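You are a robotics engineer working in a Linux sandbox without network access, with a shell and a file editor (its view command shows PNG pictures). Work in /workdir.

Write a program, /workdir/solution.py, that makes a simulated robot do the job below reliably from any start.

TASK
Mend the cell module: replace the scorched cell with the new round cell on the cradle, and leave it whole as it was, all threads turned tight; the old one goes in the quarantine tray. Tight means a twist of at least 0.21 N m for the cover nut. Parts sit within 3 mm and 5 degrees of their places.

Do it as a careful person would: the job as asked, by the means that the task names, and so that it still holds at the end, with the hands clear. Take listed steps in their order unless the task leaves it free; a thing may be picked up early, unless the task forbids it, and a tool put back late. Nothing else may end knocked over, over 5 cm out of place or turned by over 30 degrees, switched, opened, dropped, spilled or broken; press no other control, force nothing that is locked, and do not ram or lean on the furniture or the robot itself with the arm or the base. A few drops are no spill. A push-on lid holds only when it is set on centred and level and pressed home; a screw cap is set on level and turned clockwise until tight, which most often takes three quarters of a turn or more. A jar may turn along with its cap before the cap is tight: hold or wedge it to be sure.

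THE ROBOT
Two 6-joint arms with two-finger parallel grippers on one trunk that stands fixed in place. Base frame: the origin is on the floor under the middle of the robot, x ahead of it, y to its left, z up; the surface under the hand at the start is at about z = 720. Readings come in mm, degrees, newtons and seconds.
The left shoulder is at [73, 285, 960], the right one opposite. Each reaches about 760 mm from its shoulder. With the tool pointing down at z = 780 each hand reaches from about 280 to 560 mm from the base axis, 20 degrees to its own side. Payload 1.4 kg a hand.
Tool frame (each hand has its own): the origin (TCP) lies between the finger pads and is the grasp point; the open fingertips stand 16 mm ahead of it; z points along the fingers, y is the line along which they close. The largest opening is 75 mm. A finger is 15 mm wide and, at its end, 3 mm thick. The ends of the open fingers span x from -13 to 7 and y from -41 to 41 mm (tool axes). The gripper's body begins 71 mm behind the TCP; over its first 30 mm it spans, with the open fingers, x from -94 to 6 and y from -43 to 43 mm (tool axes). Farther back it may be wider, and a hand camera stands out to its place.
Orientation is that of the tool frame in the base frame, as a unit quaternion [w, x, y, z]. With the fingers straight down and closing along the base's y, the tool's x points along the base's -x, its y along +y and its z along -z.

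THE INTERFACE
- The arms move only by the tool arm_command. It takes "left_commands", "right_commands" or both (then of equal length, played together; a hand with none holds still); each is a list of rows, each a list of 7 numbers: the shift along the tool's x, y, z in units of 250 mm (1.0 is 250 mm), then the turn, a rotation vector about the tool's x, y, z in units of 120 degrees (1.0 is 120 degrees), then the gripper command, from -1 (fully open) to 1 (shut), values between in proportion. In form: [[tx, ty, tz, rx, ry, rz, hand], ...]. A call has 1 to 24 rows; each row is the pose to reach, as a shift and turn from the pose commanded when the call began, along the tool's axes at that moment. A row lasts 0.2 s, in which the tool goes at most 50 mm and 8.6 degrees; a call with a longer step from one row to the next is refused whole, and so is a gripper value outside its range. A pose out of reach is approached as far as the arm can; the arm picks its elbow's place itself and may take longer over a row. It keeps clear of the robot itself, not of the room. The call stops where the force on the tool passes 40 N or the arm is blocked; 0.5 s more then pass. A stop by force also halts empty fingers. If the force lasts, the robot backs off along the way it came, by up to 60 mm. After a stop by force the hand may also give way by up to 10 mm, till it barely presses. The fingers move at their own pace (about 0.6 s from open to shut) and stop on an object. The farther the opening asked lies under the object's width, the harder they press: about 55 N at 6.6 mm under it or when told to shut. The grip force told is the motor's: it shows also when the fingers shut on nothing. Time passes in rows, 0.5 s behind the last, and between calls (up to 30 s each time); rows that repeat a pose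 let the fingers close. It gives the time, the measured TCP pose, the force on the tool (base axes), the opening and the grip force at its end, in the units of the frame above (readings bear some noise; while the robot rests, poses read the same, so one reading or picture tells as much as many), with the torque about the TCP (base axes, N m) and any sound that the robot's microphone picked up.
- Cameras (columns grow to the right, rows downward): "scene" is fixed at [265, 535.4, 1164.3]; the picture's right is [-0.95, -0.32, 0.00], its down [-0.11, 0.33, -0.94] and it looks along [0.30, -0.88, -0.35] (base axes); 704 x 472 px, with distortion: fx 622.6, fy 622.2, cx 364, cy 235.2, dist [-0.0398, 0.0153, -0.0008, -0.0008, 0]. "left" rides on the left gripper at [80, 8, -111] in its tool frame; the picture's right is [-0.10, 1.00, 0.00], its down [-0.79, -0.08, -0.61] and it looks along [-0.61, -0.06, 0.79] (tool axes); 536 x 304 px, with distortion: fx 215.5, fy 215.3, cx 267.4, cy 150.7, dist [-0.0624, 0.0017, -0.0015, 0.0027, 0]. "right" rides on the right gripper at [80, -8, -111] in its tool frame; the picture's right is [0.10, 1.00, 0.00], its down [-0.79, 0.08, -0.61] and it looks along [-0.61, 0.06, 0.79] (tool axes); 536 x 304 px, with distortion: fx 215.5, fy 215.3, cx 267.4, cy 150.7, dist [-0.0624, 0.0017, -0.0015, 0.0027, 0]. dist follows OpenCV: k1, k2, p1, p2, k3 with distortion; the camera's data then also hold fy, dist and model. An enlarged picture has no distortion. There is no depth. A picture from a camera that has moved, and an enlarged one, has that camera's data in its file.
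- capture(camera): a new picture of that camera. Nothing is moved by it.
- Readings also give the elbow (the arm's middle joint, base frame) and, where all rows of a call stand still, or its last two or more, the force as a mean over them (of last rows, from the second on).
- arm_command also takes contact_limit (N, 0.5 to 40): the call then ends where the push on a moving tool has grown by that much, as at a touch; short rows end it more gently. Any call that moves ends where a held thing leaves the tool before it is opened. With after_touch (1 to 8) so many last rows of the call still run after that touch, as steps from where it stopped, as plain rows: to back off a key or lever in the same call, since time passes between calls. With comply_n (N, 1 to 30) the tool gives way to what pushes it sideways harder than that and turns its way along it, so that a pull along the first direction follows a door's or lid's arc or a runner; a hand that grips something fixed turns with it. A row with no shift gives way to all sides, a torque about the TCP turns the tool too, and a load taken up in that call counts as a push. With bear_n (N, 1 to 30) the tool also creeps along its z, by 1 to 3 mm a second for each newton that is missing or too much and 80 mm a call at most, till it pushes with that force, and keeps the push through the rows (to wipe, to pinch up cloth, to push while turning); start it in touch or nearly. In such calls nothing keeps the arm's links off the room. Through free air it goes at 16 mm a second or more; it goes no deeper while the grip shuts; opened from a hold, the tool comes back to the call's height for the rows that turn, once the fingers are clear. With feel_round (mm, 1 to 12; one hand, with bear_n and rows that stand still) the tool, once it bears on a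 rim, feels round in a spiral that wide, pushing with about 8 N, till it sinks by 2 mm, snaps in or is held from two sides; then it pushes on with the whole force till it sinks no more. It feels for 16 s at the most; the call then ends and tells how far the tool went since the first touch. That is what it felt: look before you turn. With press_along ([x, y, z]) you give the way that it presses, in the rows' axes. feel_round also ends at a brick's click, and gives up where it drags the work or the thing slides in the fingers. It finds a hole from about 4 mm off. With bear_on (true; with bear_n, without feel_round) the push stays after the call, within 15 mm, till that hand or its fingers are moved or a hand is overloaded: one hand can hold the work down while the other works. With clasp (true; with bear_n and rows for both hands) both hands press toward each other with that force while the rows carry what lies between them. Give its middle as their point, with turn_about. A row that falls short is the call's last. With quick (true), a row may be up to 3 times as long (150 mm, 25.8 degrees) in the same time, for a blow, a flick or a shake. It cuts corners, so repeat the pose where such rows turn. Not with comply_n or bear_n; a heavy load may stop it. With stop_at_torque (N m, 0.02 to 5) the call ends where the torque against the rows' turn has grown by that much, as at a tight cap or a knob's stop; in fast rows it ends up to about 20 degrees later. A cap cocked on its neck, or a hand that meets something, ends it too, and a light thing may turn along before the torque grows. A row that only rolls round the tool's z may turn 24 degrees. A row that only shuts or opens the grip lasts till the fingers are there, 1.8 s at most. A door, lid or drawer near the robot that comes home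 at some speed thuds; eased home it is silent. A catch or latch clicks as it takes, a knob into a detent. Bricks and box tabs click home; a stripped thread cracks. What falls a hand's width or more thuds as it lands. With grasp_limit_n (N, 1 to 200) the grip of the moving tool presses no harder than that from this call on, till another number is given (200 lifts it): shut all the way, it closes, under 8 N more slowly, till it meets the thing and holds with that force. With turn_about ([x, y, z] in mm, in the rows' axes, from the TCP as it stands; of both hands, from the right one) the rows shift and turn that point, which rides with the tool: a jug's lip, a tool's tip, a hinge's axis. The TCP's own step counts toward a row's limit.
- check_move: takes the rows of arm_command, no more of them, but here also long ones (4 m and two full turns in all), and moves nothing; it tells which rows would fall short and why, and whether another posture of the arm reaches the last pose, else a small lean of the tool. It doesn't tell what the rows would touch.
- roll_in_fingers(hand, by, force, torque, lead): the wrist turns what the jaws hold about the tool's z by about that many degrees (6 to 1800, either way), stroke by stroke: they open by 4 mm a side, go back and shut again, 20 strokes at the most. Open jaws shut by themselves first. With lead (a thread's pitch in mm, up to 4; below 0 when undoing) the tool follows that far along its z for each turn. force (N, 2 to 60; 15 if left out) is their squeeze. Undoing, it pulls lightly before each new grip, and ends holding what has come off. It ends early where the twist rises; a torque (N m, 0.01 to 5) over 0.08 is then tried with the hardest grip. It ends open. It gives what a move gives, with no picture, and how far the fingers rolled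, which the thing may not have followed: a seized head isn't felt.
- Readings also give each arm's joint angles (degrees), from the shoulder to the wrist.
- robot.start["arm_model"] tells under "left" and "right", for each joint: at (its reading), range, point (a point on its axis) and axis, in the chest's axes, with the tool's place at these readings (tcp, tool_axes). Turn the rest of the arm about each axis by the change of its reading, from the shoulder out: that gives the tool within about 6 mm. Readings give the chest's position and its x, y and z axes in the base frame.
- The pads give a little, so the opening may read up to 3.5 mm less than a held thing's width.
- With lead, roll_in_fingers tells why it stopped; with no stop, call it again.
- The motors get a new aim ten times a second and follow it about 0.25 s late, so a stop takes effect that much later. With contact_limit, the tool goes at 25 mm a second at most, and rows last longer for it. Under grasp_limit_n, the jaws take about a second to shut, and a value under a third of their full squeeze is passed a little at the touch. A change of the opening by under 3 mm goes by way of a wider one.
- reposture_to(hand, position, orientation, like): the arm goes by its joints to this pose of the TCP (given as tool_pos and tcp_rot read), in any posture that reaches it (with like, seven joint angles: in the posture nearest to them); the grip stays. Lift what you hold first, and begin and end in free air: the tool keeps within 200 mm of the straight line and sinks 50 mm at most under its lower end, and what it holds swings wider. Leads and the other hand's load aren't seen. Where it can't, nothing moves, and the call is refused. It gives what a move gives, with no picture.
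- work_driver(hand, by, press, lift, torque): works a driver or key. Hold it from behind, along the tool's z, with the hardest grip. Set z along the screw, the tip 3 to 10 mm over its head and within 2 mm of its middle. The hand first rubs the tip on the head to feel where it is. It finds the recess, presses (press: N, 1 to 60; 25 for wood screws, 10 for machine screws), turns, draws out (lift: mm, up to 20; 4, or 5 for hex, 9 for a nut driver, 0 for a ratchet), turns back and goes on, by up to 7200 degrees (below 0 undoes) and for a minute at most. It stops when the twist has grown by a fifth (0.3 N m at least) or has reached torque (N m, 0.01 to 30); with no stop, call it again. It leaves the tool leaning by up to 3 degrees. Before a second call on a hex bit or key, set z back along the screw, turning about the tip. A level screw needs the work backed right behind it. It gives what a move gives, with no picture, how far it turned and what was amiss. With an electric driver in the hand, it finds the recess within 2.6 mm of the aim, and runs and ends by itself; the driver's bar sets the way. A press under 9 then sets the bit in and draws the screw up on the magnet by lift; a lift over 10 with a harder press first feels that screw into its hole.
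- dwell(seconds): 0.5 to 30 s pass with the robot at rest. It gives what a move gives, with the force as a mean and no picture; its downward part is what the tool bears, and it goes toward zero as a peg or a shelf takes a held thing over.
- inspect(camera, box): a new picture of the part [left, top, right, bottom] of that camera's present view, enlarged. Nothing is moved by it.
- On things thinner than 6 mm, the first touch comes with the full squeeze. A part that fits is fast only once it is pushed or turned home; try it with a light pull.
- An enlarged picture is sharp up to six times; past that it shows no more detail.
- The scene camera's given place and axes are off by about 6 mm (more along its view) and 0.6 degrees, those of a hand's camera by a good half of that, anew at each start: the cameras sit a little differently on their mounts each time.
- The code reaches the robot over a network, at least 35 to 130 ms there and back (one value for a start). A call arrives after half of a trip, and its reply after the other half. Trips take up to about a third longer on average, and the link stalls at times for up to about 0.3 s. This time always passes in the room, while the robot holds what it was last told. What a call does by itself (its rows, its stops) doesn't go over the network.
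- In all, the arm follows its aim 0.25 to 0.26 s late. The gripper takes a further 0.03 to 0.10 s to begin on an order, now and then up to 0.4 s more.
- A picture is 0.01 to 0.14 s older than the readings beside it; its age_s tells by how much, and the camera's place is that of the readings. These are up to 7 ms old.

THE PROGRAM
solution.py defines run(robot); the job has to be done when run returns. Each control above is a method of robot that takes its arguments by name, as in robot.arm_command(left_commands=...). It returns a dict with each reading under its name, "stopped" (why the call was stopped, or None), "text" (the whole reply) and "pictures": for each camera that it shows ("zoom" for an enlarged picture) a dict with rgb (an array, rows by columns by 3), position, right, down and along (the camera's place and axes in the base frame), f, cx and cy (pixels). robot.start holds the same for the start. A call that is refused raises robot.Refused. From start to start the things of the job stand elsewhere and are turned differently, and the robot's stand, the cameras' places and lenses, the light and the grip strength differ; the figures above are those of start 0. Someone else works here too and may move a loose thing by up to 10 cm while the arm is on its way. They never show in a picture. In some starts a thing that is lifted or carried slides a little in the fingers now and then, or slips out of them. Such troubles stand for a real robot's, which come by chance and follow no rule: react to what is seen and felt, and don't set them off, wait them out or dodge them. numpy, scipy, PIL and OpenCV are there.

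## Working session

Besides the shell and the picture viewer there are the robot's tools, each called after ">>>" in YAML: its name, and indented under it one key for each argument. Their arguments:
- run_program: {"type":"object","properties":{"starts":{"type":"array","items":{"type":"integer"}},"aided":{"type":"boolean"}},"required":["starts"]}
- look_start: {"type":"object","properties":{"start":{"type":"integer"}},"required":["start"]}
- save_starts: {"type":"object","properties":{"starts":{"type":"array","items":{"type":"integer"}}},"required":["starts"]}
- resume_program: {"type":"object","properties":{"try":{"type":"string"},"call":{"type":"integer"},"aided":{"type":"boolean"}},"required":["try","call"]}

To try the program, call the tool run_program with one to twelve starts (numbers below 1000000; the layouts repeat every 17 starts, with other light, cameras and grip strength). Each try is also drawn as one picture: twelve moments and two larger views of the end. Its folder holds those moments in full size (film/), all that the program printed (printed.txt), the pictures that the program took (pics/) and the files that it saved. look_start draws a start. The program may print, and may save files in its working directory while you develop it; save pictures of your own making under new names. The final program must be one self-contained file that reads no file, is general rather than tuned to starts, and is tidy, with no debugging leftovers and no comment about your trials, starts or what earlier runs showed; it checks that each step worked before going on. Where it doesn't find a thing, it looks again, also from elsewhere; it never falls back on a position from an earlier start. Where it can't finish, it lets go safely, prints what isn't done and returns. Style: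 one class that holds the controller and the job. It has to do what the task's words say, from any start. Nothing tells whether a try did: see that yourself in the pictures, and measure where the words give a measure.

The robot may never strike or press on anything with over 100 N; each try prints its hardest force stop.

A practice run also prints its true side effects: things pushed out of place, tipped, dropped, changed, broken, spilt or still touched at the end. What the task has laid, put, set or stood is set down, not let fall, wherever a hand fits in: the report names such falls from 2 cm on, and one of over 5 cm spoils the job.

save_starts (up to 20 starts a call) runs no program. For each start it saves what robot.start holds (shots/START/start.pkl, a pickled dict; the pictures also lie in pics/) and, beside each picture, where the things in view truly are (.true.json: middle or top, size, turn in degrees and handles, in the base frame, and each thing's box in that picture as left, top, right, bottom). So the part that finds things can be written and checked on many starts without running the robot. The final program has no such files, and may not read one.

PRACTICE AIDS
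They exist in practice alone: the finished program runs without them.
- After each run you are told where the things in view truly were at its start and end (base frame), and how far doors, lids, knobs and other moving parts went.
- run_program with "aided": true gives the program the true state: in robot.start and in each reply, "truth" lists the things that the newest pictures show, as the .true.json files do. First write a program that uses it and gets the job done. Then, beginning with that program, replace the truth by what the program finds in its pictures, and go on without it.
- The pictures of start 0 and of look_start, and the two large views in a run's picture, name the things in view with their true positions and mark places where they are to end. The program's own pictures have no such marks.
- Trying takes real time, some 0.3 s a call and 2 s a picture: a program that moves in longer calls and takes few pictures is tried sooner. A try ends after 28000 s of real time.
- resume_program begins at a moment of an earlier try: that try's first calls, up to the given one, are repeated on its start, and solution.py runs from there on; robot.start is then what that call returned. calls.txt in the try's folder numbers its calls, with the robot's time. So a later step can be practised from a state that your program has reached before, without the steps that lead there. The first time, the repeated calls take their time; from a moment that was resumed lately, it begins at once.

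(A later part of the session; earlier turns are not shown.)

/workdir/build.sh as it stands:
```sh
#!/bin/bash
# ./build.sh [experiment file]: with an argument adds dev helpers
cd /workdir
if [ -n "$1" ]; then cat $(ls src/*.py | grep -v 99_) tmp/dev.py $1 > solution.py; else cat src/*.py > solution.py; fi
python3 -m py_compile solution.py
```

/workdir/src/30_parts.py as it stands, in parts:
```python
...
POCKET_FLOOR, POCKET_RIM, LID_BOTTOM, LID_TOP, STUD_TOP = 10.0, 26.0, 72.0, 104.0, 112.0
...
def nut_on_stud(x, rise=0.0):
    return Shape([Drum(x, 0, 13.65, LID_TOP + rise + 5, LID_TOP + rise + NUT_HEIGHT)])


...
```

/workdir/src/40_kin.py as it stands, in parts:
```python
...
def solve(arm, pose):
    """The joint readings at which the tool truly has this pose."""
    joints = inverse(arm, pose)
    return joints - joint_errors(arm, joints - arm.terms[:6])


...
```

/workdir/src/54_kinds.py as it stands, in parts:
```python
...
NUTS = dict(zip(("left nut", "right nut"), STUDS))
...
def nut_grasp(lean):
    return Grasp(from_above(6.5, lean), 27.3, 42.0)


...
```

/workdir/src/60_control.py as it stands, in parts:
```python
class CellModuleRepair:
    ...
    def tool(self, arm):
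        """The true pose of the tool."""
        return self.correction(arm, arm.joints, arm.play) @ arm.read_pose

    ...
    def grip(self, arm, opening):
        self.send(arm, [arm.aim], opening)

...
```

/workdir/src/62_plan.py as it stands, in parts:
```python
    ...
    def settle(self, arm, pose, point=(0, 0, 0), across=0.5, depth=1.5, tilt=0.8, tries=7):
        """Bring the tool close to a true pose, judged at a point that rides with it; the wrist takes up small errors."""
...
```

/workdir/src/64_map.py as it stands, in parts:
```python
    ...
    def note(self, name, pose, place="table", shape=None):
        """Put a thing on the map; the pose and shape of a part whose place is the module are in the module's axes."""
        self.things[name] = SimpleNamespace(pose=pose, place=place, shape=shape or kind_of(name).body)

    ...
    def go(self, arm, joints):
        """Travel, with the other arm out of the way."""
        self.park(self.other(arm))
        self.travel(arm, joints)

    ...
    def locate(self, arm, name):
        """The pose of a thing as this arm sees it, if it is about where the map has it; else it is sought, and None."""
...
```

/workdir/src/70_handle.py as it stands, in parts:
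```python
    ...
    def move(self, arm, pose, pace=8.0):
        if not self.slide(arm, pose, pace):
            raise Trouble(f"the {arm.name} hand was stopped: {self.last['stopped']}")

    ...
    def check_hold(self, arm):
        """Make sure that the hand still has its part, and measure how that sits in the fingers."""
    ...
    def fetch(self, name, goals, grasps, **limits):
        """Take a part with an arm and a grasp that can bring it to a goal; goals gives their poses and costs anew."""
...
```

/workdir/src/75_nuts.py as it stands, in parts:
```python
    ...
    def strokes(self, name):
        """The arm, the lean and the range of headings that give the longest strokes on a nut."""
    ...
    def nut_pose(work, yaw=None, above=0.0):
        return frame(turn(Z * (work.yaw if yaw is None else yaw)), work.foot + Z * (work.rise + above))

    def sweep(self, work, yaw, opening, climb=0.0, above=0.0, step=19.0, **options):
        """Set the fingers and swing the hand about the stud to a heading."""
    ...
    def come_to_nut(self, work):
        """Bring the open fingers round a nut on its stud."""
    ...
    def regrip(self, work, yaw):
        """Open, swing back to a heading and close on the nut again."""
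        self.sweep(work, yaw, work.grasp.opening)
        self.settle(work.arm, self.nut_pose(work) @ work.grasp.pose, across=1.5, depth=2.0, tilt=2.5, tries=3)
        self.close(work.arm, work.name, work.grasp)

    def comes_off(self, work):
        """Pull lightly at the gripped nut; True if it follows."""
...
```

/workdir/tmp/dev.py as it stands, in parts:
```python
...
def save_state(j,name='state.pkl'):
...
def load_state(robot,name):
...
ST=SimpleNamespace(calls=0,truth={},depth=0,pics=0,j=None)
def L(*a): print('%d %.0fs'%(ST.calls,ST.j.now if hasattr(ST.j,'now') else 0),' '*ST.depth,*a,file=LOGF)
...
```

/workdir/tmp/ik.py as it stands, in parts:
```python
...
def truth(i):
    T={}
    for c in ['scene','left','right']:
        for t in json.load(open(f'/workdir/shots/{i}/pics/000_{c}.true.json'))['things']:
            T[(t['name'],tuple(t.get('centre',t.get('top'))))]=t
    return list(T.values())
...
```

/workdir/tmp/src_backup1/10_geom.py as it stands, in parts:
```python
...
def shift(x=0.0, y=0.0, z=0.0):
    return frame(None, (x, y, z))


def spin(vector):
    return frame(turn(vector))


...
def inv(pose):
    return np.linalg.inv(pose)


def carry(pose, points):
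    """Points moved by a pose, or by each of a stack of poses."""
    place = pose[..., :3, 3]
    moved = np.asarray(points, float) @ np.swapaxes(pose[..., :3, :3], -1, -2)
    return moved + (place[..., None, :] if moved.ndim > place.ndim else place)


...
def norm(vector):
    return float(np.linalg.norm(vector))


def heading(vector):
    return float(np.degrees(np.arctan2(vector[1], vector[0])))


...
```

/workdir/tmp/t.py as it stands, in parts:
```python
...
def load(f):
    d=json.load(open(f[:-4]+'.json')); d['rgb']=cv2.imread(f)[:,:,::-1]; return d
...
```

```bash
cd /workdir; cat > tmp/e.py <<'EOF'
def nt(j,work,tag):
    n=min(ST.truth['cover nut'],key=lambda t:norm(np.array(t['centre'])-work.foot)); t=ST.truth.get('module base',[{}])[0]
    P=j.tool(work.arm)@inv(work.grasp.pose)
    L(tag,'yaw %.1f r%.2f rise %.1f'%(heading(P[:3,0]),work.rise,P[2,3]-work.foot[2]),(P[:3,3]-work.foot)[:2].round(1),'Fz',work.arm.force[2],'Mz',work.arm.moment[2],'lag6 %.1f'%(work.arm.aim-work.arm.joints)[5],n['foot_top_z'][0],n['yaw'],t.get('centre')[:2],t.get('yaw'))
def run(robot):
    j=load_state(robot,'/workdir/runs/028_start0/n1.pkl'); ST.calls=225; ST.j=j
    work=SimpleNamespace(**pickle.load(open('/workdir/runs/028_start0/work.pkl','rb'))); arm=work.arm=j.arms[1]; work.grasp=nut_grasp(8)
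    j.sweep(work,work.low,None,(work.low-work.high)/360,above=-8,step=7); nt(j,work,'first')
    arm.held=None
    while work.rise>1.0:
        j.regrip(work,work.high); j.sweep(work,work.low,None,(work.low-work.high)/360); nt(j,work,'stroke')
    pickle.dump({k:v for k,v in vars(work).items() if k not in('arm','grasp')},open('work.pkl','wb')); save_state(j,'n2.pkl'); L('saved')
    for s in range(3):
        j.regrip(work,work.high)
        while work.yaw>work.low+8:
            step=15 if arm.moment[2]<0.17 else 4
            j.sweep(work,work.yaw-step,None,-step/360,step=4); nt(j,work,'turn')
            t=ST.truth.get('module base',[{}])[0]
            if arm.moment[2]>0.8 or t['yaw']<-131: return
EOF
./build.sh tmp/e.py; tail -3 runs/028_start0/calls.txt
```

```text
235 521.7 s arm_command
236 522.9 s arm_command
237 523.9 s arm_command
```

>>> resume_program:
  try: "028_start0"
  call: 225
  aided: true

```text
start 0: the program ran to its end; ended at 713 s after 100 calls; force stops 0; side effects: rw nut0 is still touched; picture: runs/029_start0/film.png
truly, at the start (base frame, mm): module base middle [480.0, -216.0, 776.0], turned -123.0 degrees; round cell middle [511.0, -168.0, 765.0], turned -123.0 degrees; round cell middle [470.0, -231.0, 765.0], turned -123.0 degrees; round cell middle [450.0, -263.0, 765.0], turned -123.0 degrees; round cell middle [631.0, -333.0, 741.0], turned 16.0 degrees; cell comb middle [480.0, -216.0, 798.0], turned -123.0 degrees; module cover middle [480.0, -216.0, 814.0], turned -123.0 degrees; cover nut middle [531.0, -137.0, 833.0], turned -123.0 degrees; cover nut middle [429.0, -295.0, 833.0], turned -123.0 degrees; scorched cell middle [490.0, -200.0, 765.0], turned -123.0 degrees; bin top [590.0, -23.0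, 724.0], turned -162.0 degrees; quarantine tray middle [590.0, -23.0, 737.0], turned -162.0 degrees; cradle middle [631.0, -333.0, 726.0], turned -74.0 degrees
truly, at the end (base frame, mm): module base middle [475.0, -211.0, 776.0], turned -125.0 degrees; round cell middle [507.0, -165.0, 765.0], turned -125.0 degrees; round cell middle [464.0, -226.0, 765.0], turned -125.0 degrees; round cell middle [443.0, -256.0, 765.0], turned -125.0 degrees; round cell middle [631.0, -333.0, 741.0], turned 16.0 degrees; cell comb middle [474.0, -210.0, 803.0], turned -125.0 degrees; module cover middle [475.0, -209.0, 819.0], turned -125.0 degrees; cover nut middle [529.0, -134.0, 832.0], turned 77.0 degrees; cover nut middle [380.0, -386.0, 729.0], turned -47.0 degrees; scorched cell middle [486.0, -195.0, 765.0], turned -125.0 degrees; bin top [590.0, -23.0, 724.0], turned -162.0 degrees; quarantine tray middle [590.0, -23.0, 737.0], turned -162.0 degrees; cradle middle [631.0, -333.0, 726.0], turned -74.0 degrees; leaflet middle [835.0, -116.0, 853.0], turned -85.0 degrees
```

```bash
cd /workdir; grep -v -E " (sweep|settle|close) " runs/029*/log.txt | cut -c1-150
```

```text
227 506s  first yaw -86.5 r5.42 rise 8.3 [ 0.1 -0.4] Fz 1.5 Mz 0.13 lag6 1.3 830.0 -136.0 [477.0, -213.0] -124.0
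233 519s  stroke yaw -87.2 r4.83 rise 0.6 [-1.3  1.7] Fz 0.2 Mz 0.07 lag6 0.9 829.0 14.0 [476.0, -212.0] -125.0
238 530s  stroke yaw -87.0 r4.25 rise 4.0 [-0.4  1.2] Fz 0.5 Mz 0.06 lag6 1.1 829.0 165.0 [476.0, -212.0] -125.0
244 543s  stroke yaw -87.1 r3.67 rise 1.2 [-0.5  1.2] Fz 0.3 Mz 0.08 lag6 0.9 828.0 -46.0 [476.0, -212.0] -125.0
250 556s  stroke yaw -87.0 r3.08 rise 1.1 [-0.9  1.2] Fz 0.5 Mz 0.06 lag6 1.0 828.0 103.0 [476.0, -212.0] -125.0
256 569s  stroke yaw -87.0 r2.50 rise 1.0 [-0.7  1.5] Fz -0.1 Mz 0.07 lag6 1.0 827.0 -107.0 [476.0, -212.0] -125.0
261 580s  stroke yaw -86.9 r1.92 rise 2.5 [-0.6  2.6] Fz -0.2 Mz 0.1 lag6 1.1 826.0 44.0 [476.0, -211.0] -125.0
267 594s  stroke yaw -87.2 r1.33 rise 3.7 [-0.3  2.3] Fz 1.1 Mz 0.08 lag6 0.8 826.0 -165.0 [476.0, -211.0] -125.0
272 606s  stroke yaw -87.1 r0.75 rise 2.4 [-0.4  1.6] Fz 2.0 Mz 0.07 lag6 1.0 825.0 -15.0 [476.0, -211.0] -125.0
272 606s  saved
275 613s  turn yaw 107.9 r0.71 rise -2.4 [ 0.5 -1. ] Fz -1.1 Mz 0.09 lag6 0.9 825.0 -30.0 [476.0, -211.0] -125.0
276 615s  turn yaw 93.1 r0.67 rise -2.6 [ 0.2 -1.2] Fz 0.5 Mz 0.1 lag6 1.1 825.0 -45.0 [476.0, -211.0] -125.0
277 617s  turn yaw 78.1 r0.63 rise -3.0 [-0.5 -1. ] Fz -0.6 Mz 0.08 lag6 1.0 825.0 -60.0 [476.0, -211.0] -125.0
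278 619s  turn yaw 63.1 r0.58 rise -2.5 [-0.7 -0.7] Fz 0.9 Mz 0.14 lag6 1.0 825.0 -75.0 [476.0, -211.0] -125.0
279 621s  turn yaw 48.1 r0.54 rise -2.6 [-1.1 -0.8] Fz -0.2 Mz 0.13 lag6 1.0 825.0 -90.0 [476.0, -211.0] -125.0
280 623s  turn yaw 33.0 r0.50 rise -2.4 [-1.3 -0.3] Fz 0.3 Mz 0.13 lag6 1.0 825.0 -105.0 [476.0, -211.0] -125.0
281 625s  turn yaw 18.0 r0.46 rise -1.7 [-1.3  0.2] Fz 0.2 Mz 0.09 lag6 1.0 825.0 -120.0 [476.0, -211.0] -125.0
282 627s  turn yaw 2.8 r0.42 rise -2.1 [-1.6  0.1] Fz 0.5 Mz 0.1 lag6 0.7 825.0 -136.0 [476.0, -211.0] -125.0
283 629s  turn yaw -12.0 r0.38 rise -2.6 [-1.1  0.5] Fz -0.7 Mz 0.14 lag6 0.9 825.0 -151.0 [476.0, -211.0] -125.0
284 631s  turn yaw -26.8 r0.33 rise -2.4 [-0.9  0.9] Fz -0.5 Mz 0.15 lag6 0.9 825.0 -166.0 [476.0, -211.0] -125.0
285 633s  turn yaw -41.6 r0.29 rise -2.4 [-0.6  1.1] Fz -0.7 Mz 0.11 lag6 1.1 825.0 179.0 [476.0, -211.0] -125.0
286 635s  turn yaw -56.9 r0.25 rise -2.2 [-0.8  1.3] Fz -0.7 Mz 0.1 lag6 0.8 825.0 164.0 [476.0, -211.0] -125.0
287 637s  turn yaw -71.9 r0.21 rise -2.4 [-0.2  1.9] Fz -1.0 Mz 0.09 lag6 0.8 825.0 149.0 [475.0, -211.0] -125.0
288 639s  turn yaw -86.9 r0.17 rise -2.6 [-0.6  3.3] Fz 0.5 Mz 0.1 lag6 0.9 825.0 133.0 [475.0, -211.0] -125.0
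292 648s  turn yaw 107.8 r0.13 rise -3.5 [ 0.3 -0.4] Fz -0.2 Mz 0.08 lag6 0.8 825.0 117.0 [476.0, -211.0] -125.0
293 650s  turn yaw 93.0 r0.08 rise -3.4 [ 0.4 -1.1] Fz 1.1 Mz 0.13 lag6 1.0 824.0 102.0 [476.0, -211.0] -125.0
294 652s  turn yaw 78.2 r0.04 rise -3.4 [-0.1 -0.2] Fz -1.0 Mz 0.11 lag6 1.1 824.0 87.0 [476.0, -211.0] -125.0
295 654s  turn yaw 63.0 r0.00 rise -3.6 [-0.4 -0.2] Fz 0.5 Mz 0.11 lag6 0.9 824.0 72.0 [476.0, -211.0] -125.0
296 656s  turn yaw 48.1 r-0.04 rise -3.8 [-0.9 -0.1] Fz 0.6 Mz 0.14 lag6 0.9 824.0 57.0 [476.0, -211.0] -125.0
297 658s  turn yaw 33.2 r-0.08 rise -3.5 [-0.3  0.3] Fz -0.4 Mz 0.11 lag6 1.0 824.0 42.0 [476.0, -211.0] -125.0
298 660s  turn yaw 18.2 r-0.12 rise -3.5 [-0.8  0.2] Fz -0.3 Mz 0.12 lag6 1.1 824.0 27.0 [476.0, -211.0] -125.0
299 662s  turn yaw 3.5 r-0.17 rise -3.2 [-0.1  0.4] Fz 1.1 Mz 0.13 lag6 1.3 824.0 12.0 [476.0, -211.0] -125.0
300 664s  turn yaw -11.5 r-0.21 rise -3.4 [-0.4  0.5] Fz 0.8 Mz 0.1 lag6 1.3 824.0 -3.0 [476.0, -211.0] -125.0
301 666s  turn yaw -26.8 r-0.25 rise -3.4 [-0.4  0.6] Fz 0.4 Mz 0.1 lag6 0.9 824.0 -18.0 [476.0, -211.0] -125.0
302 668s  turn yaw -41.7 r-0.29 rise -3.3 [-0.1  0.7] Fz 0.4 Mz 0.13 lag6 0.9 824.0 -33.0 [476.0, -211.0] -125.0
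303 670s  turn yaw -56.7 r-0.33 rise -3.5 [-0.1  0.7] Fz -0.2 Mz 0.16 lag6 1.0 824.0 -48.0 [476.0, -211.0] -125.0
304 672s  turn yaw -71.5 r-0.37 rise -3.4 [0.  0.7] Fz 0.5 Mz 0.1 lag6 1.3 824.0 -63.0 [476.0, -211.0] -125.0
305 674s  turn yaw -86.8 r-0.42 rise -3.4 [-0.5  2. ] Fz -0.9 Mz 0.15 lag6 1.0 824.0 -79.0 [475.0, -211.0] -125.0
308 682s  turn yaw 108.0 r-0.46 rise -3.9 [-0.1 -0.1] Fz 0.3 Mz 0.11 lag6 0.9 824.0 -93.0 [475.0, -211.0] -125.0
309 684s  turn yaw 93.0 r-0.50 rise -3.9 [-0.2 -0.7] Fz -0.7 Mz 0.17 lag6 0.9 824.0 -108.0 [475.0, -211.0] -125.0
310 685s  turn yaw 89.3 r-0.51 rise -3.1 [-0.2  0.5] Fz -0.1 Mz 0.17 lag6 1.2 824.0 -112.0 [475.0, -211.0] -125.0
311 687s  turn yaw 85.3 r-0.52 rise -2.9 [-0.5  0.6] Fz 0.5 Mz 0.14 lag6 1.1 824.0 -116.0 [475.0, -211.0] -125.0
312 689s  turn yaw 70.0 r-0.56 rise -4.0 [-1.1  0.6] Fz 0.4 Mz 0.09 lag6 0.9 824.0 -131.0 [475.0, -211.0] -125.0
313 691s  turn yaw 55.2 r-0.61 rise -3.9 [-1.1  0.6] Fz 0.0 Mz 0.14 lag6 1.1 824.0 -146.0 [475.0, -211.0] -125.0
314 693s  turn yaw 40.3 r-0.65 rise -4.0 [-1.   0.3] Fz 0.4 Mz 0.18 lag6 1.2 824.0 -161.0 [475.0, -211.0] -125.0
315 694s  turn yaw 36.5 r-0.66 rise -3.6 [-1.2  0.7] Fz 0.6 Mz 0.18 lag6 1.3 824.0 -165.0 [475.0, -211.0] -125.0
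316 696s  turn yaw 32.4 r-0.67 rise -3.6 [-1.2  0.8] Fz 0.4 Mz 0.16 lag6 1.2 824.0 -169.0 [475.0, -211.0] -125.0
317 698s  turn yaw 17.6 r-0.71 rise -3.7 [-1.3  0.7] Fz 1.0 Mz 0.15 lag6 1.4 824.0 176.0 [475.0, -211.0] -125.0
318 700s  turn yaw 2.4 r-0.75 rise -3.4 [-0.8  0.9] Fz -0.3 Mz 0.16 lag6 1.2 824.0 161.0 [475.0, -211.0] -125.0
319 702s  turn yaw -12.8 r-0.79 rise -3.5 [-0.8  1.3] Fz -0.2 Mz 0.15 lag6 1.0 824.0 146.0 [475.0, -211.0] -125.0
320 704s  turn yaw -27.9 r-0.84 rise -3.7 [-0.5  1.2] Fz -0.4 Mz 0.15 lag6 1.0 824.0 131.0 [475.0, -211.0] -125.0
321 706s  turn yaw -42.6 r-0.88 rise -3.8 [-0.9  1.3] Fz 0.8 Mz 0.15 lag6 1.2 824.0 116.0 [475.0, -211.0] -125.0
322 708s  turn yaw -58.1 r-0.92 rise -3.6 [-0.7  1.5] Fz -0.1 Mz 0.19 lag6 0.8 823.0 100.0 [475.0, -211.0] -125.0
323 710s  turn yaw -61.8 r-0.93 rise -3.7 [-1.   1.5] Fz -0.5 Mz 0.2 lag6 1.0 823.0 97.0 [475.0, -211.0] -125.0
324 711s  turn yaw -65.9 r-0.94 rise -3.8 [-0.7  1.4] Fz 0.2 Mz 0.15 lag6 0.9 823.0 92.0 [475.0, -211.0] -125.0
325 713s  turn yaw -80.7 r-0.98 rise -4.0 [-0.9  1.9] Fz -0.3 Mz 0.16 lag6 1.1 823.0 77.0 [475.0, -211.0] -125.0
```

```bash
cd /workdir; cat > tmp/e.py <<'EOF'
def nt(j,work,tag):
    n=min(ST.truth['cover nut'],key=lambda t:norm(np.array(t['centre'])-work.foot)); t=ST.truth.get('module base',[{}])[0]; c=ST.truth['module cover'][0]
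    P=j.tool(work.arm)@inv(work.grasp.pose)
    L(tag,'yaw %.1f r%.2f'%(heading(P[:3,0]),work.rise),'Mz',work.arm.moment[2],'lag6 %.1f'%(work.arm.aim-work.arm.joints)[5],n['foot_top_z'][0],n['yaw'],t.get('centre')[:2],t.get('yaw'),c['centre'][2])
def leave(j,work):
    j.grip(work.arm,46); j.move(work.arm,j.nut_pose(work,above=35)@work.grasp.pose)
def run(robot):
    j=load_state(robot,'/workdir/runs/029_start0/n2.pkl'); ST.calls=272; ST.j=j
    work=SimpleNamespace(**pickle.load(open('/workdir/runs/029_start0/work.pkl','rb'))); arm=work.arm=j.arms[1]; work.grasp=nut_grasp(8)
    j.regrip(work,work.high); j.sweep(work,work.low,None,(work.low-work.high)/360); nt(j,work,'stroke'); leave(j,work)
    j.note('left nut',shift(-94,0,LID_TOP+work.rise),'module',nut_on_stud(-94))
    name='right nut'; work=j.strokes(name); arm=work.arm; work.rise=6.0
    j.fetch(name,lambda:[(j.nut_pose(work),0.0)],[work.grasp],arms=[arm])
    g0=work.grasp
    def regr():
        g=inv(arm.held.grasp); g=spin(-Z*heading(-g[:3,0]))@g; arm.held.grasp=inv(g); work.grasp=work.grasp._replace(pose=g)
    regr(); work.yaw=work.high
    j.go(arm,solve(arm,j.nut_pose(work,above=25)@work.grasp.pose))
    j.check_hold(arm); regr()
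    for above in (10,5):
        module=j.locate(arm,'module'); work.foot=carry(module,(NUTS[name],0,LID_TOP))
        j.move(arm,j.nut_pose(work,above=above)@work.grasp.pose,4)
    j.settle(arm,j.nut_pose(work,above=5)@work.grasp.pose,arm.held.grasp[:3,3],across=0.4,depth=2.5,tilt=0.8)
    for d in (0,-7):
        j.move(arm,j.nut_pose(work,above=d)@work.grasp.pose,2); nt(j,work,'down %d'%d)
    j.sweep(work,work.low,None,(work.low-work.high)/360,above=-8,step=7); nt(j,work,'first')
    L(j.comes_off(work))
    arm.held=None; work.grasp=g0
    j.note(name,shift(94,0,LID_TOP+work.rise),'module',nut_on_stud(94))
    while work.rise>0.6:
        j.regrip(work,work.high); j.sweep(work,work.low,None,(work.low-work.high)/360); nt(j,work,'stroke')
    j.regrip(work,work.high)
    pickle.dump({k:v for k,v in vars(work).items() if k not in('arm','grasp')},open('work.pkl','wb')); save_state(j,'n3.pkl'); L('saved')
    def tighten(work):
        for s in range(3):
            if work.yaw!=work.high: j.regrip(work,work.high)
            y0=ST.truth['module base'][0]['yaw']
            while work.yaw>work.low+8:
                step=15 if arm.moment[2]<0.2 else 3
                j.sweep(work,work.yaw-step,None,-step/360,step=4); nt(j,work,'turn')
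                if arm.moment[2]>0.6 or ST.truth['module base'][0]['yaw']<y0-3: return
    tighten(work); leave(j,work)
    for name in NUTS:
        work=j.strokes(name); arm=work.arm; L(name); j.come_to_nut(work); tighten(work); leave(j,work)
EOF
./build.sh tmp/e.py
```

```text
(no output)
```

>>> resume_program:
  try: "029_start0"
  call: 272
  aided: true

```text
start 0: the program ran to its end; ended at 870 s after 141 calls; force stops 0; side effects: none; picture: runs/030_start0/film.png
truly, at the start (base frame, mm): module base middle [480.0, -216.0, 776.0], turned -123.0 degrees; round cell middle [511.0, -168.0, 765.0], turned -123.0 degrees; round cell middle [470.0, -231.0, 765.0], turned -123.0 degrees; round cell middle [450.0, -263.0, 765.0], turned -123.0 degrees; round cell middle [631.0, -333.0, 741.0], turned 16.0 degrees; cell comb middle [480.0, -216.0, 798.0], turned -123.0 degrees; module cover middle [480.0, -216.0, 814.0], turned -123.0 degrees; cover nut middle [531.0, -137.0, 833.0], turned -123.0 degrees; cover nut middle [429.0, -295.0, 833.0], turned -123.0 degrees; scorched cell middle [490.0, -200.0, 765.0], turned -123.0 degrees; bin top [590.0, -23.0, 724.0], turned -162.0 degrees; quarantine tray middle [590.0, -23.0, 737.0], turned -162.0 degrees; cradle middle [631.0, -333.0, 726.0], turned -74.0 degrees
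truly, at the end (base frame, mm): module base middle [469.0, -202.0, 776.0], turned -132.0 degrees; round cell middle [507.0, -160.0, 765.0], turned -132.0 degrees; round cell middle [457.0, -215.0, 765.0], turned -133.0 degrees; round cell middle [432.0, -242.0, 765.0], turned -133.0 degrees; round cell middle [631.0, -333.0, 741.0], turned 16.0 degrees; cell comb middle [470.0, -201.0, 798.0], turned -133.0 degrees; module cover middle [470.0, -201.0, 814.0], turned -133.0 degrees; cover nut middle [533.0, -132.0, 833.0], turned 29.0 degrees; cover nut middle [406.0, -271.0, 833.0], turned 5.0 degrees; scorched cell middle [483.0, -188.0, 765.0], turned -133.0 degrees; bin top [590.0, -23.0, 724.0], turned -162.0 degrees; cradle middle [631.0, -333.0, 726.0], turned -74.0 degrees; quarantine tray middle [590.0, -23.0, 737.0], turned -162.0 degrees; leaflet middle [835.0, -116.0, 853.0], turned -85.0 degrees
```

```bash
cd /workdir; grep -v -E " (sweep|settle|close) " runs/030*/log.txt | cut -c1-130
```

```text
275 615s  stroke yaw -87.0 r0.17 Mz 0.11 lag6 1.0 825.0 134.0 [476.0, -211.0] -125.0 815.0
277 618s  strokes right nut = work(R G(172 w27) -105..110 yaw 2 rise 0.0)  (0)
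277 618s  plan right nut [1] [1] = plan R G(172 w27) <419.4 -301.3 830.0 h2.3 z(0.00 0.00)> final True legs 1  (0)
277 618s  take> R right nut G(172 w27)
280 625s   examine R right nut = <373.7 -396.4 720.3 h-0.0 z(0.00 0.00)> [0.87 61] T[380.0, -386.0, 729.0] y-47.0 t0 (1)
291 638s   check_hold R = True [0.91 41] mid[-3.1  0.3 12.4] ax[-0.12  0.01 -0.99] gap 26.3 model[ 374.9 -396.5  760. ] T[382.0, -
291 638s  take = True  (14)
294 645s  check_hold R = True [0.98 43] mid[-4.3  0.4 11.7] ax[-0.12  0.02 -0.99] gap 25.9 model[ 419.8 -298.9  866.3] T[423.0, -2
295 645s  examine R module = <474.7 -224.7 720.4 h-127.2 z(-0.00 0.00)> [0.80 390] T[476.0, -211.0, 776.0] y-125.0 t0 (1)
297 647s  examine R module = <475.0 -225.7 720.1 h-127.1 z(-0.00 0.01)> [0.78 379] T[476.0, -211.0, 776.0] y-125.0 t0 (1)
306 657s  down 0 yaw 109.6 r6.00 Mz 0.01 lag6 -0.4 830.0 78.0 [476.0, -211.0] -126.0 815.0
307 659s  down -7 yaw 109.6 r6.00 Mz 0.02 lag6 -0.4 830.0 78.0 [476.0, -211.0] -125.0 815.0
309 667s  first yaw -104.0 r5.40 Mz 0.11 lag6 1.2 830.0 -137.0 [475.0, -211.0] -126.0 815.0
310 668s  slide R = True err[ -2.4   0.4 -12.1] F[ -4.   0. -12.] (1)
311 669s  slide R 5 = True err[-2.1 -0.9  0.4] F[1. 1. 5.] (1)
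311 669s  comes_off work(R G(173 w27) -105..110 yaw -105 rise 5.4) = False  (2)
311 669s  False
314 679s  stroke yaw -104.8 r4.81 Mz 0.1 lag6 0.9 829.0 7.0 [474.0, -211.0] -126.0 815.0
317 689s  stroke yaw -104.6 r4.21 Mz 0.08 lag6 1.1 829.0 150.0 [475.0, -211.0] -126.0 815.0
320 699s  stroke yaw -104.9 r3.61 Mz 0.06 lag6 0.9 828.0 -67.0 [475.0, -211.0] -126.0 815.0
325 711s  stroke yaw -104.8 r3.01 Mz 0.11 lag6 1.0 827.0 77.0 [475.0, -211.0] -126.0 815.0
330 722s  stroke yaw -104.7 r2.42 Mz 0.08 lag6 1.1 827.0 -138.0 [475.0, -211.0] -126.0 815.0
334 733s  stroke yaw -105.1 r1.82 Mz 0.07 lag6 0.6 826.0 6.0 [475.0, -211.0] -126.0 815.0
338 744s  stroke yaw -104.9 r1.22 Mz 0.08 lag6 0.8 826.0 150.0 [475.0, -212.0] -126.0 815.0
342 755s  stroke yaw -104.9 r0.62 Mz 0.1 lag6 0.9 825.0 -67.0 [475.0, -212.0] -125.0 815.0
345 765s  stroke yaw -104.3 r0.03 Mz 0.14 lag6 1.6 824.0 78.0 [475.0, -212.0] -125.0 815.0
347 770s  saved
348 772s  turn yaw 95.8 r-0.01 Mz 0.22 lag6 1.6 824.0 64.0 [475.0, -212.0] -125.0 814.0
349 774s  turn yaw 92.3 r-0.02 Mz 0.2 lag6 1.1 824.0 60.0 [475.0, -212.0] -126.0 815.0
350 775s  turn yaw 89.7 r-0.03 Mz 0.17 lag6 1.6 824.0 58.0 [475.0, -212.0] -126.0 814.0
351 777s  turn yaw 75.1 r-0.07 Mz 0.29 lag6 1.9 824.0 43.0 [475.0, -211.0] -126.0 814.0
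352 778s  turn yaw 72.4 r-0.08 Mz 0.3 lag6 2.0 824.0 40.0 [475.0, -211.0] -126.0 814.0
353 780s  turn yaw 69.3 r-0.09 Mz 0.3 lag6 2.0 824.0 37.0 [475.0, -211.0] -126.0 814.0
354 781s  turn yaw 66.6 r-0.10 Mz 0.31 lag6 2.2 824.0 35.0 [475.0, -211.0] -126.0 815.0
355 783s  turn yaw 63.7 r-0.11 Mz 0.33 lag6 2.2 824.0 32.0 [474.0, -210.0] -127.0 815.0
356 784s  turn yaw 60.8 r-0.11 Mz 0.32 lag6 2.2 824.0 29.0 [474.0, -210.0] -127.0 815.0
357 785s  turn yaw 57.9 r-0.12 Mz 0.33 lag6 2.3 824.0 26.0 [474.0, -209.0] -127.0 815.0
358 787s  MOVED module base [ 476. -211.  776. -125.    0.] -> [ 474. -209.  777. -128.    1.]
358 787s  turn yaw 54.9 r-0.13 Mz 0.41 lag6 2.2 824.0 23.0 [474.0, -209.0] -128.0 815.0
359 788s  turn yaw 52.2 r-0.14 Mz 0.36 lag6 2.4 824.0 20.0 [473.0, -209.0] -128.0 815.0
360 790s  turn yaw 49.5 r-0.15 Mz 0.42 lag6 2.6 824.0 17.0 [473.0, -208.0] -128.0 815.0
361 791s  turn yaw 46.5 r-0.16 Mz 0.5 lag6 2.5 824.0 14.0 [473.0, -208.0] -129.0 815.0
363 794s  strokes left nut = work(R G(172 w27) -87..128 yaw 20 rise 0.0)  (0)
363 794s  left nut
366 798s  examine R module = <471.9 -220.2 720.6 h-130.1 z(-0.01 0.01)> [0.86 150] T[472.0, -207.0, 776.0] y-129.0 t0 (1)
373 810s  turn yaw 113.7 r-0.04 Mz 0.3 lag6 1.8 825.0 117.0 [472.0, -207.0] -129.0 814.0
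374 812s  turn yaw 111.0 r-0.05 Mz 0.31 lag6 2.2 825.0 114.0 [472.0, -207.0] -129.0 814.0
375 813s  turn yaw 108.0 r-0.06 Mz 0.31 lag6 2.1 825.0 111.0 [472.0, -207.0] -129.0 814.0
376 815s  turn yaw 104.9 r-0.07 Mz 0.31 lag6 2.0 825.0 108.0 [472.0, -207.0] -129.0 814.0
377 816s  turn yaw 102.1 r-0.07 Mz 0.32 lag6 2.2 825.0 105.0 [472.0, -207.0] -129.0 814.0
378 817s  turn yaw 99.0 r-0.08 Mz 0.34 lag6 2.1 825.0 102.0 [472.0, -207.0] -129.0 814.0
379 819s  turn yaw 96.2 r-0.09 Mz 0.33 lag6 2.3 825.0 100.0 [472.0, -207.0] -129.0 814.0
380 820s  turn yaw 93.1 r-0.10 Mz 0.32 lag6 2.2 825.0 96.0 [472.0, -207.0] -129.0 814.0
381 822s  turn yaw 90.6 r-0.11 Mz 0.34 lag6 2.6 825.0 94.0 [472.0, -207.0] -129.0 814.0
382 823s  turn yaw 87.3 r-0.12 Mz 0.36 lag6 2.3 825.0 91.0 [472.0, -207.0] -129.0 814.0
383 824s  turn yaw 84.2 r-0.12 Mz 0.32 lag6 2.1 824.0 87.0 [472.0, -207.0] -129.0 814.0
384 826s  turn yaw 81.5 r-0.13 Mz 0.37 lag6 2.5 824.0 85.0 [472.0, -207.0] -129.0 814.0
385 827s  turn yaw 79.2 r-0.14 Mz 0.39 lag6 3.1 825.0 82.0 [472.0, -207.0] -129.0 814.0
386 829s  turn yaw 75.7 r-0.15 Mz 0.39 lag6 2.6 825.0 79.0 [472.0, -207.0] -129.0 814.0
387 830s  turn yaw 73.0 r-0.16 Mz 0.39 lag6 2.8 825.0 76.0 [472.0, -207.0] -129.0 814.0
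388 831s  turn yaw 70.0 r-0.17 Mz 0.44 lag6 3.0 824.0 73.0 [472.0, -207.0] -129.0 814.0
389 833s  turn yaw 67.3 r-0.17 Mz 0.46 lag6 3.1 824.0 71.0 [472.0, -207.0] -129.0 814.0
390 834s  turn yaw 64.0 r-0.18 Mz 0.44 lag6 2.9 824.0 67.0 [472.0, -207.0] -129.0 814.0
391 836s  turn yaw 61.4 r-0.19 Mz 0.47 lag6 3.2 824.0 65.0 [472.0, -207.0] -129.0 814.0
392 837s  turn yaw 58.2 r-0.20 Mz 0.47 lag6 3.2 824.0 62.0 [472.0, -207.0] -129.0 814.0
393 838s  turn yaw 55.6 r-0.21 Mz 0.47 lag6 3.4 824.0 59.0 [472.0, -207.0] -129.0 814.0
394 840s  turn yaw 52.5 r-0.22 Mz 0.51 lag6 3.5 824.0 56.0 [472.0, -207.0] -129.0 814.0
395 841s  turn yaw 49.4 r-0.22 Mz 0.49 lag6 3.3 824.0 53.0 [472.0, -207.0] -129.0 814.0
396 843s  turn yaw 46.7 r-0.23 Mz 0.53 lag6 3.6 824.0 50.0 [472.0, -207.0] -129.0 814.0
397 844s  turn yaw 44.0 r-0.24 Mz 0.53 lag6 3.8 824.0 47.0 [472.0, -207.0] -129.0 814.0
398 845s  turn yaw 41.0 r-0.25 Mz 0.58 lag6 3.9 824.0 45.0 [472.0, -207.0] -129.0 814.0
399 847s  turn yaw 38.0 r-0.26 Mz 0.54 lag6 3.7 824.0 41.0 [472.0, -207.0] -129.0 814.0
400 848s  turn yaw 35.1 r-0.27 Mz 0.58 lag6 3.9 824.0 39.0 [472.0, -207.0] -129.0 814.0
401 850s  turn yaw 32.2 r-0.28 Mz 0.58 lag6 4.0 824.0 36.0 [472.0, -207.0] -129.0 814.0
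402 851s  turn yaw 29.1 r-0.28 Mz 0.65 lag6 4.0 824.0 33.0 [472.0, -207.0] -129.0 814.0
404 854s  strokes right nut = work(R G(172 w27) -104..111 yaw 4 rise 0.0)  (0)
404 854s  right nut
407 858s  examine R module = <471.3 -221.0 720.2 h-130.6 z(0.00 0.00)> [0.85 339] T[472.0, -207.0, 776.0] y-129.0 t0 (1)
411 867s  MOVED module base [ 474. -209.  777. -128.    1.] -> [ 470. -203.  777. -132.    1.]
411 867s  turn yaw 101.8 r-0.04 Mz 0.97 lag6 5.8 825.0 6.0 [470.0, -203.0] -132.0 815.0
```

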